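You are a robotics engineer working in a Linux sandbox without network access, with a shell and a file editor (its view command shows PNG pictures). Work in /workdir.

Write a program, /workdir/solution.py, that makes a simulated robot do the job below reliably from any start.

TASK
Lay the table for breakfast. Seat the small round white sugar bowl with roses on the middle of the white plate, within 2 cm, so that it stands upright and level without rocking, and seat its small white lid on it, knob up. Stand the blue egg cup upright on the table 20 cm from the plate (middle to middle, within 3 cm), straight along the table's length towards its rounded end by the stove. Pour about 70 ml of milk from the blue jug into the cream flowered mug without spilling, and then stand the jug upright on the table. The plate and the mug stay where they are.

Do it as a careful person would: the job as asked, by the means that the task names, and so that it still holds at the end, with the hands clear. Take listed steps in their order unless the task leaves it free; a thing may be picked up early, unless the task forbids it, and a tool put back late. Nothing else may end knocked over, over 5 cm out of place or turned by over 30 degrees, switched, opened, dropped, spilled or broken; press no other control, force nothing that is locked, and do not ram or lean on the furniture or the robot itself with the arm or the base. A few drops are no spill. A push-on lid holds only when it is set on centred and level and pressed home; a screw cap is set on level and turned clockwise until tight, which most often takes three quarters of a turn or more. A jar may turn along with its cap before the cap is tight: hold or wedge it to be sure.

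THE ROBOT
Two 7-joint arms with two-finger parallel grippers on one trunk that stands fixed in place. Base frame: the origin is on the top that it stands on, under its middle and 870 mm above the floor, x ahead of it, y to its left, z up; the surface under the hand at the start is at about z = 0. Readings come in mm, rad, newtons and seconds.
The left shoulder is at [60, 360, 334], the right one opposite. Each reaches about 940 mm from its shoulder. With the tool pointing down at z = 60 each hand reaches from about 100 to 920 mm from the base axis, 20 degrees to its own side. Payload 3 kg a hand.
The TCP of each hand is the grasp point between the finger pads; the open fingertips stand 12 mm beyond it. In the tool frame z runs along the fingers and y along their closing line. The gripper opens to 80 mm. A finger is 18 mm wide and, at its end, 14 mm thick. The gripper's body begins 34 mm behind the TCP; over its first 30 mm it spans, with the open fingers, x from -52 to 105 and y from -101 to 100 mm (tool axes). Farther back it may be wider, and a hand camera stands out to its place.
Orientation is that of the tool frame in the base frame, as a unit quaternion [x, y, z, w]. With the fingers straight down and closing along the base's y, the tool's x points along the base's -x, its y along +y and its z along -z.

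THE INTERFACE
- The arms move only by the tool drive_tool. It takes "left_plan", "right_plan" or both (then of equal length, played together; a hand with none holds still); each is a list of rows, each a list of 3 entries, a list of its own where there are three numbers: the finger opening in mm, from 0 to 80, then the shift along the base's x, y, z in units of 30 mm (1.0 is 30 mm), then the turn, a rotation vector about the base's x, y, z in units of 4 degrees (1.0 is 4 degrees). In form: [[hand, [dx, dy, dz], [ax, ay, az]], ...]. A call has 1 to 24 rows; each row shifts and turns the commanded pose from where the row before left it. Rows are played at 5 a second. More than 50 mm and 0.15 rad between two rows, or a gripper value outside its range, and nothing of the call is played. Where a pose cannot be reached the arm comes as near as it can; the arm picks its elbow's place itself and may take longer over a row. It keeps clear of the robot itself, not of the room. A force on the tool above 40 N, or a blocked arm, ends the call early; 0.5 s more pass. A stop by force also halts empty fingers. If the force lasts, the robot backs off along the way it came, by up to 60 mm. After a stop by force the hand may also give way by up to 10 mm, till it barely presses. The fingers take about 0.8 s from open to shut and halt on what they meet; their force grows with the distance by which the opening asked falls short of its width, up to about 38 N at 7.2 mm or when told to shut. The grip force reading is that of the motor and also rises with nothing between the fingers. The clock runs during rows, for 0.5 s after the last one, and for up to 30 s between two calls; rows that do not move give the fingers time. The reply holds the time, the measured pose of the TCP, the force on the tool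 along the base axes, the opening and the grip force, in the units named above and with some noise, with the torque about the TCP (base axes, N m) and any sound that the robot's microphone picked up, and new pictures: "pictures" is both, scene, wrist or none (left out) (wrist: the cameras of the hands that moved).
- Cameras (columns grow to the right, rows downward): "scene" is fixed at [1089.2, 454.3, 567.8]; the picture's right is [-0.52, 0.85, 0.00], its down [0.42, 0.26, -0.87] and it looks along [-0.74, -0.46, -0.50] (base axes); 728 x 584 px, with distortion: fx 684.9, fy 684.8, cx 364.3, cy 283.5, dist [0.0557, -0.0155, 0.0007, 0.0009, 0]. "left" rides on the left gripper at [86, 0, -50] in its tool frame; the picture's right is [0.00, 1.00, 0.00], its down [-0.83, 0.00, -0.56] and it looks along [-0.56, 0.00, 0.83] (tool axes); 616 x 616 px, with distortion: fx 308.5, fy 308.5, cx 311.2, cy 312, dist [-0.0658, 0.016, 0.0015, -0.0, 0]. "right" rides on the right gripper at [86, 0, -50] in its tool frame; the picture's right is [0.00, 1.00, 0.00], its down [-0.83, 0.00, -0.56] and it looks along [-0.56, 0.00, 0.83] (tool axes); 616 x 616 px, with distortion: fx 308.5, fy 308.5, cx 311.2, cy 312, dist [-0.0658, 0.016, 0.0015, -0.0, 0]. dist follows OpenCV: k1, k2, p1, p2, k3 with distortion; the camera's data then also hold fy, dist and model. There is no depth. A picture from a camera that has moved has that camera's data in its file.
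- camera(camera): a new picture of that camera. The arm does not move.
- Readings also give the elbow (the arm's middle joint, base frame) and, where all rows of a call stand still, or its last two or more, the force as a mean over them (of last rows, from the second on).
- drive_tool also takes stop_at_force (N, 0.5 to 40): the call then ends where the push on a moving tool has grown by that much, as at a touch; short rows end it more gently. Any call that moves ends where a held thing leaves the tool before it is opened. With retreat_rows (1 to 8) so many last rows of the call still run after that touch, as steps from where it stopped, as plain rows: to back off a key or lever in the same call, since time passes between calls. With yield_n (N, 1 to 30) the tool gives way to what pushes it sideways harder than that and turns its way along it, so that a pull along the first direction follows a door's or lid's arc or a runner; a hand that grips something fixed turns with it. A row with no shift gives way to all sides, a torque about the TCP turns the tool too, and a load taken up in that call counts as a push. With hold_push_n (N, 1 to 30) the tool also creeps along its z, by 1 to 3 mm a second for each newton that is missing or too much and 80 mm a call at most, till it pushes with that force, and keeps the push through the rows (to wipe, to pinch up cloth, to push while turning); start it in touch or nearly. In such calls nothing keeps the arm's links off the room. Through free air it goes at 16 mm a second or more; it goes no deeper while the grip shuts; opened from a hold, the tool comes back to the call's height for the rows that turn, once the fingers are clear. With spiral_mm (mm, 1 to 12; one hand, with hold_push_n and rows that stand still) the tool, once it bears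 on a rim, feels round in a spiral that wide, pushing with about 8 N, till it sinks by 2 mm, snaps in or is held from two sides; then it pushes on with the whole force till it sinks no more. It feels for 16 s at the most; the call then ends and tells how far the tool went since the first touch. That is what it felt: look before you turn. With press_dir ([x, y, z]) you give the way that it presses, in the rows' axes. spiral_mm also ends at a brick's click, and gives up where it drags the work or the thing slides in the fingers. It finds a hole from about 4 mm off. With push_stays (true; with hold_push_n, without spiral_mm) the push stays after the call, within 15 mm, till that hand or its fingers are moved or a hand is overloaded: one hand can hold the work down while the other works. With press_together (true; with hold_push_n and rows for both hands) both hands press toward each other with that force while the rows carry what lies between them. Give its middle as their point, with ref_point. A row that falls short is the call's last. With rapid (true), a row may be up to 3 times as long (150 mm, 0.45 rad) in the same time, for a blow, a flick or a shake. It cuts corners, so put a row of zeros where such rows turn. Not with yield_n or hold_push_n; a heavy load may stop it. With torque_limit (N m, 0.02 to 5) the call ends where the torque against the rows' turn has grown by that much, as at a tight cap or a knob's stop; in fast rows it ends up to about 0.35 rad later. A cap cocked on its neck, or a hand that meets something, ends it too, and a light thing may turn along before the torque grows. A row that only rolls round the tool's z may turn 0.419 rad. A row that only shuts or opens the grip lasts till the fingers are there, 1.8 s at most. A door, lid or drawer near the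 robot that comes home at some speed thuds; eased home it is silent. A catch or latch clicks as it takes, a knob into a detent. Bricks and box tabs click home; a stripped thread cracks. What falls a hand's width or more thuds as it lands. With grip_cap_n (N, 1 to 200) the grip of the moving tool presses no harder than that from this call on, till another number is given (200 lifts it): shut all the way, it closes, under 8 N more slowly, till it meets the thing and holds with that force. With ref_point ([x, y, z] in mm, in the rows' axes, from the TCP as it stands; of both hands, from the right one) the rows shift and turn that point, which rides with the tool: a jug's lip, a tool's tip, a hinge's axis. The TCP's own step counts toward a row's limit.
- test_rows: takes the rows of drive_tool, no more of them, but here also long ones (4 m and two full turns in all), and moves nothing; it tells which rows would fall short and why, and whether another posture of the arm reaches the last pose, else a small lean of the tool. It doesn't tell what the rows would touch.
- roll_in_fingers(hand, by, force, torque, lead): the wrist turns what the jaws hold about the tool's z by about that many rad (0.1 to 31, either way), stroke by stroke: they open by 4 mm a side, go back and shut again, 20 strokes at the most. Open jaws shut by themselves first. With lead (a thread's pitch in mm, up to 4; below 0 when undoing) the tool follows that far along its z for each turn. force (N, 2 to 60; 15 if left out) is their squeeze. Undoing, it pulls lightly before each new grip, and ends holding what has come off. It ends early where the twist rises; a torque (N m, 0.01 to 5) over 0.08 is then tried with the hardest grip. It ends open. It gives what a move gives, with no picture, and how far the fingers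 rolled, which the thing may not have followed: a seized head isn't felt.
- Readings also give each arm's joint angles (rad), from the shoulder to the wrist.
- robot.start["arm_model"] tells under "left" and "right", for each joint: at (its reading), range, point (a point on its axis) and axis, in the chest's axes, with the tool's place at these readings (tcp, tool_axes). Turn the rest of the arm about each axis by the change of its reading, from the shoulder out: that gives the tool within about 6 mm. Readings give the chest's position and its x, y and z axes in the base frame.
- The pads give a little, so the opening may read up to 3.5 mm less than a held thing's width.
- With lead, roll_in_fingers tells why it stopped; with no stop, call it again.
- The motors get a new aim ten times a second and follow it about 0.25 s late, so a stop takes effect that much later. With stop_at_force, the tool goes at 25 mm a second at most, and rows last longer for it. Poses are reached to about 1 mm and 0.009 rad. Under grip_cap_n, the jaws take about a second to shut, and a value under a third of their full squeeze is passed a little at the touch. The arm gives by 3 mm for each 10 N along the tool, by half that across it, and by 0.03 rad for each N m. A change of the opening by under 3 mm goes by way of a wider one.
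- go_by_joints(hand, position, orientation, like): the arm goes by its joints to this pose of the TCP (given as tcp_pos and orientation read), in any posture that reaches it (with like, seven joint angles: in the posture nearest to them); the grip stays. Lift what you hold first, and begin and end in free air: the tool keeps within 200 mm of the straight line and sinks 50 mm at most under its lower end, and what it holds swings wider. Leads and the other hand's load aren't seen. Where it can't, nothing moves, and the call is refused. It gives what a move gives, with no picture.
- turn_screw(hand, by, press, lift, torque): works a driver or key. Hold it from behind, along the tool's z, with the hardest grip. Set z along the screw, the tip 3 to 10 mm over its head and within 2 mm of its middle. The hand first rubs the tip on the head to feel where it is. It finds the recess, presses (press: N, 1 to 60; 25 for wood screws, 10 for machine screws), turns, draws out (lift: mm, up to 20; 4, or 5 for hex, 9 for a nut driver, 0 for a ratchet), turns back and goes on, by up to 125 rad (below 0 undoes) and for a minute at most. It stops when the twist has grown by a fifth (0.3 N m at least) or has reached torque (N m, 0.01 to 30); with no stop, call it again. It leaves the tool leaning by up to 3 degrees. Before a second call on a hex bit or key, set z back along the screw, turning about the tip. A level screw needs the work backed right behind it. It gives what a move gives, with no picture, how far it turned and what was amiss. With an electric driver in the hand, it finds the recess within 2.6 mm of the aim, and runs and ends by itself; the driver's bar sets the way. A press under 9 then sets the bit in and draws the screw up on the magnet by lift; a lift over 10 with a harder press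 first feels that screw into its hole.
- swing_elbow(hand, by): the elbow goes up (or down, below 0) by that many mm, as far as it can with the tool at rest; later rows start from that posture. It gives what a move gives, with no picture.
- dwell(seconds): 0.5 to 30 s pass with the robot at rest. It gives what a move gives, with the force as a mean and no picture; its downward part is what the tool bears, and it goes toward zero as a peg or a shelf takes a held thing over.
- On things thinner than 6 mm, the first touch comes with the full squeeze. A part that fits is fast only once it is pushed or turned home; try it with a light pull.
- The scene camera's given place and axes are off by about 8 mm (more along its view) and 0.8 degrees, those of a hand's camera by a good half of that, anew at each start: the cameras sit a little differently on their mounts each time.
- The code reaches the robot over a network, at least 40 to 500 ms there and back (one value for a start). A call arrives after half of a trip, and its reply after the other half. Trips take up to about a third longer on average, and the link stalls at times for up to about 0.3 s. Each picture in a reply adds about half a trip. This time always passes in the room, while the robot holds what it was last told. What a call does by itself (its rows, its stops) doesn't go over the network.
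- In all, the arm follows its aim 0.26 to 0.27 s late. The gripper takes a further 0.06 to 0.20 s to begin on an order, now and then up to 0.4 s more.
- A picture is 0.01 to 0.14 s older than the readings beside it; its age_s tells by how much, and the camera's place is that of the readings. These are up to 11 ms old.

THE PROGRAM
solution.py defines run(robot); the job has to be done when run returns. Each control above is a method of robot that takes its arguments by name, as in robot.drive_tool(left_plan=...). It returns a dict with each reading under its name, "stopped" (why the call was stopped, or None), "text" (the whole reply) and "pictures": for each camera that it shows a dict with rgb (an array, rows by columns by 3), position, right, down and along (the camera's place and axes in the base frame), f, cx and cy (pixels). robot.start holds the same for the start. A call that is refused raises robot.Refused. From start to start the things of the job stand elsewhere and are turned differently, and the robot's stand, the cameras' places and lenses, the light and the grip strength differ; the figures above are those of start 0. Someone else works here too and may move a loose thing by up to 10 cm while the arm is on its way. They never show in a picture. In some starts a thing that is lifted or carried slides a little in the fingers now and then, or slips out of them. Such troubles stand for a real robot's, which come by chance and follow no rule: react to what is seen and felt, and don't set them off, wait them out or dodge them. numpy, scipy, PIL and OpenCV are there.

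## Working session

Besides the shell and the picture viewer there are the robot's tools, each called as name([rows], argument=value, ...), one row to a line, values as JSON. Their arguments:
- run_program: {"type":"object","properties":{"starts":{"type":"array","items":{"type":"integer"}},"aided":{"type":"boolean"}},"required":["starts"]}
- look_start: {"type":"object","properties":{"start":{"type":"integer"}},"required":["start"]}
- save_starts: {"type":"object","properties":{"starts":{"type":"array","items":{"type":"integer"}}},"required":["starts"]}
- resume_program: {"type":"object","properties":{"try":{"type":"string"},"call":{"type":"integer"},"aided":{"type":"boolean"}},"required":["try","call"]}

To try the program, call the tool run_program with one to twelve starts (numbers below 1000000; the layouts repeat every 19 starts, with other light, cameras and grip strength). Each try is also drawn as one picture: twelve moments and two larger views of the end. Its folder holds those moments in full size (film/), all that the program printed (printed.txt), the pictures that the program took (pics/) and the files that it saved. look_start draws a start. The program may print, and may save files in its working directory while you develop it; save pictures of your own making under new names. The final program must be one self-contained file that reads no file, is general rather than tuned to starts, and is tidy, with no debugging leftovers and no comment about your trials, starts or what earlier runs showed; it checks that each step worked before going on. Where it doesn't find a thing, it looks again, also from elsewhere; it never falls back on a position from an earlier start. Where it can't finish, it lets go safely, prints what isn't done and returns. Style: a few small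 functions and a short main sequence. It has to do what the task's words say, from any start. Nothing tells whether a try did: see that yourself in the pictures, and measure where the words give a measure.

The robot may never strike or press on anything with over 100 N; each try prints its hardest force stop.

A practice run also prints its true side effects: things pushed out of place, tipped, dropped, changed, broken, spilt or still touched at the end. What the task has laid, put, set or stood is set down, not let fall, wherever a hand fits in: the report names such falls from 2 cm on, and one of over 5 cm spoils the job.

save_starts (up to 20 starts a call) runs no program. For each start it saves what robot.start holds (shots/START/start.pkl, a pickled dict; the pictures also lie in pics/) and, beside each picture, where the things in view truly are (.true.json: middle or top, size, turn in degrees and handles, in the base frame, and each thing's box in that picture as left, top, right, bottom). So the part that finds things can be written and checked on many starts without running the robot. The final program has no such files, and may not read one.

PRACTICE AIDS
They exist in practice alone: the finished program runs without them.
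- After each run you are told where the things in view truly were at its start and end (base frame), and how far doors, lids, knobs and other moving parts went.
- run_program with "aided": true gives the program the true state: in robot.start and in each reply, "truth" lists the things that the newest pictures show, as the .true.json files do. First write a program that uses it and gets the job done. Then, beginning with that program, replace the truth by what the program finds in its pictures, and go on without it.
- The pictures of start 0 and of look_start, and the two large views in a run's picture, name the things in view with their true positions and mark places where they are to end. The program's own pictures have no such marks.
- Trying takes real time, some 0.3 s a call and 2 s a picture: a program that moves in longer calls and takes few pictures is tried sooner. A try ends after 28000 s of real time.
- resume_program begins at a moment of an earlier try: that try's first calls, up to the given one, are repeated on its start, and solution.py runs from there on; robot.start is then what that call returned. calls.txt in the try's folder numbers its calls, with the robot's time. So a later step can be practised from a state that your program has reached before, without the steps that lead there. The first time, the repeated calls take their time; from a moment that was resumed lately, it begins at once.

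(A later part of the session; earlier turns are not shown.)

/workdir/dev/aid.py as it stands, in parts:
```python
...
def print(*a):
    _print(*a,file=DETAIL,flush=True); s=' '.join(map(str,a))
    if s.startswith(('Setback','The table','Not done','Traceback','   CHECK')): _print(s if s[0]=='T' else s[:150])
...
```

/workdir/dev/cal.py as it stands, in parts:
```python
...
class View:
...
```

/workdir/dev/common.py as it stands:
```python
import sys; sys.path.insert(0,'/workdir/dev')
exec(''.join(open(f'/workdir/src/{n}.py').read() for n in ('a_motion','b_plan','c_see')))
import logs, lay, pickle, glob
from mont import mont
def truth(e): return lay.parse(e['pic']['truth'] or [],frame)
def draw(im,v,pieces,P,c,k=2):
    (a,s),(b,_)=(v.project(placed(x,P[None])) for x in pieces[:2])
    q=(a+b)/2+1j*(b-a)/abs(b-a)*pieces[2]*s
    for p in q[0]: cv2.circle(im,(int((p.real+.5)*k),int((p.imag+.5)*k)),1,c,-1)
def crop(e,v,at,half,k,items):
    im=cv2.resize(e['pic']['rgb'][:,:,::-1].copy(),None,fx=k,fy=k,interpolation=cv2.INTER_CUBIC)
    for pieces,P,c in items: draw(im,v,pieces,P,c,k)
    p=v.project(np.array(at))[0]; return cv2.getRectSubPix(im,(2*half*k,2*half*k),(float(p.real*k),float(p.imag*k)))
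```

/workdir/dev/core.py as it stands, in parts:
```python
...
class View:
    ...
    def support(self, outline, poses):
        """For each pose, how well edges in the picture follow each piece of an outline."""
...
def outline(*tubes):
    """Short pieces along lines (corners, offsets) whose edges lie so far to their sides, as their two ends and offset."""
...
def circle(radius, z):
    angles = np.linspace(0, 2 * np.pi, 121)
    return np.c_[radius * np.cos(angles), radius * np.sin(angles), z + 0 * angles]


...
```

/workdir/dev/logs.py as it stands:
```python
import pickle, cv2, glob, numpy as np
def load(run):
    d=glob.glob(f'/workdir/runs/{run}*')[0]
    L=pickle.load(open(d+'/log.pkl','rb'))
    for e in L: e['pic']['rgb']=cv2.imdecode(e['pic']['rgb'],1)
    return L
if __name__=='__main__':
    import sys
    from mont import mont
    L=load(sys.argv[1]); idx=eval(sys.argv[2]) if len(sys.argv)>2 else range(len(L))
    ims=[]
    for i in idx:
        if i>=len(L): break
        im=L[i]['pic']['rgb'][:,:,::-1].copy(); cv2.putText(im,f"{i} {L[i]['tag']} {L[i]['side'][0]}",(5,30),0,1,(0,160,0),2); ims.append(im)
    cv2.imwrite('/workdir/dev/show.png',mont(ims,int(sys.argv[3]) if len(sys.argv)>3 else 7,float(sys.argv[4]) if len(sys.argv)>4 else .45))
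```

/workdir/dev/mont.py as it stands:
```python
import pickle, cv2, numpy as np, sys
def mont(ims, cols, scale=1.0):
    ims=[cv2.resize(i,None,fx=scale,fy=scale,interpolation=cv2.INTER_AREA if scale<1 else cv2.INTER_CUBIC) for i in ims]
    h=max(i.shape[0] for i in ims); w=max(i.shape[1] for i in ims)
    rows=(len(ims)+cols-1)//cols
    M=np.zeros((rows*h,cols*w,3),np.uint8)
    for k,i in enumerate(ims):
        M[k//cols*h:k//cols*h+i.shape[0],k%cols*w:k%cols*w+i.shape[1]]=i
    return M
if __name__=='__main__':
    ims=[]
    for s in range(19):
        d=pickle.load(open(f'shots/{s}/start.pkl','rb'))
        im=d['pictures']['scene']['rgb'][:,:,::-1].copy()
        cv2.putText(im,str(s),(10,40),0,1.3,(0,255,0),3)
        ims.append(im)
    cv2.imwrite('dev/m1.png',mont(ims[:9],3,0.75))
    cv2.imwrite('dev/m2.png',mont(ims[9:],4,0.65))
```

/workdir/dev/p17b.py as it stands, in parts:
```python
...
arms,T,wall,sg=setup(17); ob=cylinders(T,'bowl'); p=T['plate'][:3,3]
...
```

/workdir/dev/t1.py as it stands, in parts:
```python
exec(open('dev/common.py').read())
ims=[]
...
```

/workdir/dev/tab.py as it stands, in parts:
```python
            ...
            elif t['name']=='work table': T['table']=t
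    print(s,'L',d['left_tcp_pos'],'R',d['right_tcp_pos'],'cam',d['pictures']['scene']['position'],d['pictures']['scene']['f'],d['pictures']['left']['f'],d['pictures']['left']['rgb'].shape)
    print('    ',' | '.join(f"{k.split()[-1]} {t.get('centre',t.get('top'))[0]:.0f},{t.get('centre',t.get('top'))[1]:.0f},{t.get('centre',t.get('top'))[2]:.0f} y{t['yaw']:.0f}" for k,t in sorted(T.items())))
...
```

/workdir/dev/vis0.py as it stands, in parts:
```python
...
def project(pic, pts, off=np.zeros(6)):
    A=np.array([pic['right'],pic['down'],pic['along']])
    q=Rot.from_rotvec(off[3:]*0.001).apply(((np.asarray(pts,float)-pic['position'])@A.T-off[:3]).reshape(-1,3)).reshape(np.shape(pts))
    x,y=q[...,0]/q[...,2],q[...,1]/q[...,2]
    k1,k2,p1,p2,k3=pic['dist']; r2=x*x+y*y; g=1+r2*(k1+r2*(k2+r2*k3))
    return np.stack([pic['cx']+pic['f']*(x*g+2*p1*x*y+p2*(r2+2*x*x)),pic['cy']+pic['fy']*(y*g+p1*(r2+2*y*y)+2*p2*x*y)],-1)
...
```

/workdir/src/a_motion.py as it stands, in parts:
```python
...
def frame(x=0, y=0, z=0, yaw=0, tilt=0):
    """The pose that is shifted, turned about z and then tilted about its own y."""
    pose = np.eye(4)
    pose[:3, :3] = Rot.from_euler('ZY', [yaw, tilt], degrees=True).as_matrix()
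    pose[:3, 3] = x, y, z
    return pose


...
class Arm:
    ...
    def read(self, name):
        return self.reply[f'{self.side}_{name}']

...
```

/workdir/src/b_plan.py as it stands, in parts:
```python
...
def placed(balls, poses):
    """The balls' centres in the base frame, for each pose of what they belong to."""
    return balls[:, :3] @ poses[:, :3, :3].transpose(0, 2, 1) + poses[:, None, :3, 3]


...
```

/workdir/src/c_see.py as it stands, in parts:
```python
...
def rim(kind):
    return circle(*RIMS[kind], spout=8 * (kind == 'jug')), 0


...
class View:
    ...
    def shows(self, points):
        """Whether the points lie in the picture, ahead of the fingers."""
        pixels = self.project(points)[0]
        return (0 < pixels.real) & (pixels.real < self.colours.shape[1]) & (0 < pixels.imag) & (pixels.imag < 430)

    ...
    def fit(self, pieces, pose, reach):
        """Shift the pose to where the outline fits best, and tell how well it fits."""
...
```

```bash
cd /workdir; cat > dev/level.py <<'EOF'
import sys,re,json; sys.path.insert(0,'dev')
exec(open('dev/common.py').read())
R=31.5; ZS=np.arange(12,50,0.5)
def level(pics,xy,tag):
    tot=np.zeros(len(ZS)); best=None
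    for pic in pics:
        v=View(pic,np.zeros(3)); g=frame(*xy)
        if not v.shows(placed(circle(40,62),g[None])).all(): continue
        P,s=v.fit(outline(rim('mug')),g,(16,16,0))
        if s<0.6: continue
        ray=P[:3,3]+(0,0,62)-v.position; slope=np.hypot(*ray[:2])/-ray[2]
        for i,z in enumerate(ZS):
            pc=outline((circle(R,z),0)); pts=placed(pc[0],P[None])[0]
            up=pts+(v.position-pts)*((62.3-z)/(v.position[2]-z)); ok=np.hypot(*(up-P[:3,3])[:,:2].T)<29
            if ok.sum()>5: tot[i]+=v.support([p[ok] for p in pc],P[None])[0]*ok.sum()
        q=v.project(P[:3,3])[1]*min(slope,.5)*(slope<1.1)
        if best is None or q>best[0]: best=(q,pic,v,P)
    z=ZS[tot.argmax()]; _,pic,v,P=best
    im=crop(dict(pic=pic),v,P[:3,3]+(0,0,50),40,4,[]); cv2.putText(im,f'{tag} z{z}',(4,22),0,.7,(0,120,0),2)
    return z,im
ims=[]
for d in sorted(glob.glob('runs/034_*'))+['runs/032_start47','runs/032_start49','runs/033_start69','runs/032_start56']:
    L=logs.load(d[5:]); T={}
    for e in L[-6:]: T.update(truth(e))
    txt=open(d+'/printed.txt').read(); ml=float(re.search(r'-> ([\d.]+) ml',txt)[1])
    z,im=level([e['pic'] for e in L[-6:]],T['mug'][:2,3],f'{ml:.0f}ml'); print(d,ml,'level',z)
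    if d[-2:] in('47','49','75'): ims.append(im)
M={112:(471,387,-55),113:(287,119,131),114:(514,369,129),115:(489,293,120),116:(458,-88,-35),117:(336,225,88),118:(446,620,4)}
for s,(x,y,a) in M.items():
    pics=[]
    for f in sorted(glob.glob(f'runs/048_start{s}/pics/*.png'))[-6:]:
        p=json.load(open(f[:-3]+'json')); p['rgb']=cv2.imread(f)[:,:,::-1]; p['position']=np.array(p['position']); pics.append(p)
    z,im=level(pics,(frame(x,y,0,a)@frame(-19.5))[:2,3],str(s)); print(s,'level',z); ims.append(im)
cv2.imwrite('dev/levels.png',mont(ims,5,0.9))
EOF
python dev/level.py
```

```text
runs/034_start59 68.6 level 43.0
runs/034_start67 72.1 level 22.5
runs/034_start70 68.1 level 43.0
runs/034_start72 69.1 level 39.0
runs/034_start75 70.6 level 38.5
runs/034_start77 73.6 level 43.5
runs/034_start78 67.6 level 40.5
runs/034_start81 65.6 level 44.5
runs/032_start47 60.5 level 36.5
runs/032_start49 78.0 level 25.0
runs/033_start69 63.2 level 41.0
runs/032_start56 74.4 level 40.0
112 level 23.0
113 level 24.0
114 level 41.5
115 level 41.0
116 level 40.5
117 level 40.5
118 level 44.5
```

View /workdir/dev/levels.png

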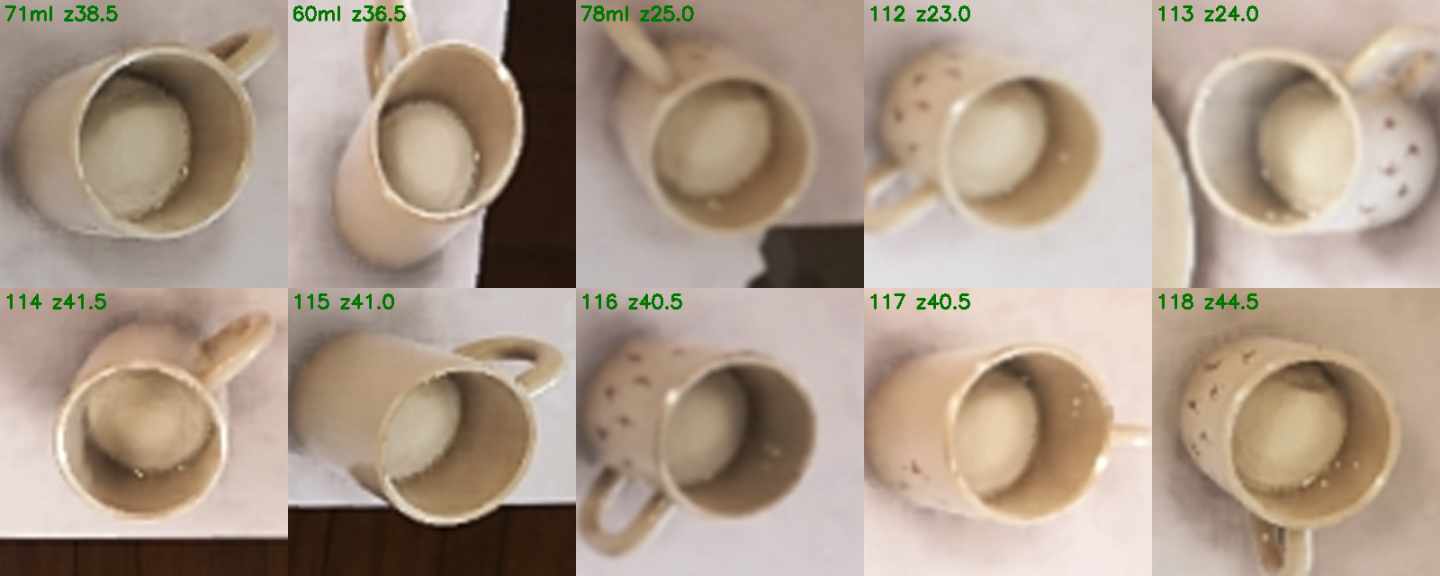

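```bash
cd /workdir; cmp solution.py runs/048_start118/solution.py && cmp solution.py runs/035_start100/solution.py && echo "final file = tested file"; grep -n -E "^(import|from) |open\(|truth|print\(" solution.py
```

```text
final file = tested file
6:from collections import namedtuple
7:from itertools import product
9:import cv2
10:import numpy as np
11:from scipy.ndimage import maximum_filter1d
12:from scipy.spatial.transform import Rotation as Rot, Slerp
842:                print('The table is laid.')
850:            print(f'Setback: {why}.')
853:    print('Not done or not checked:', ', '.join(step for step in STEPS if not table.is_done(step)) or 'the last look')
```

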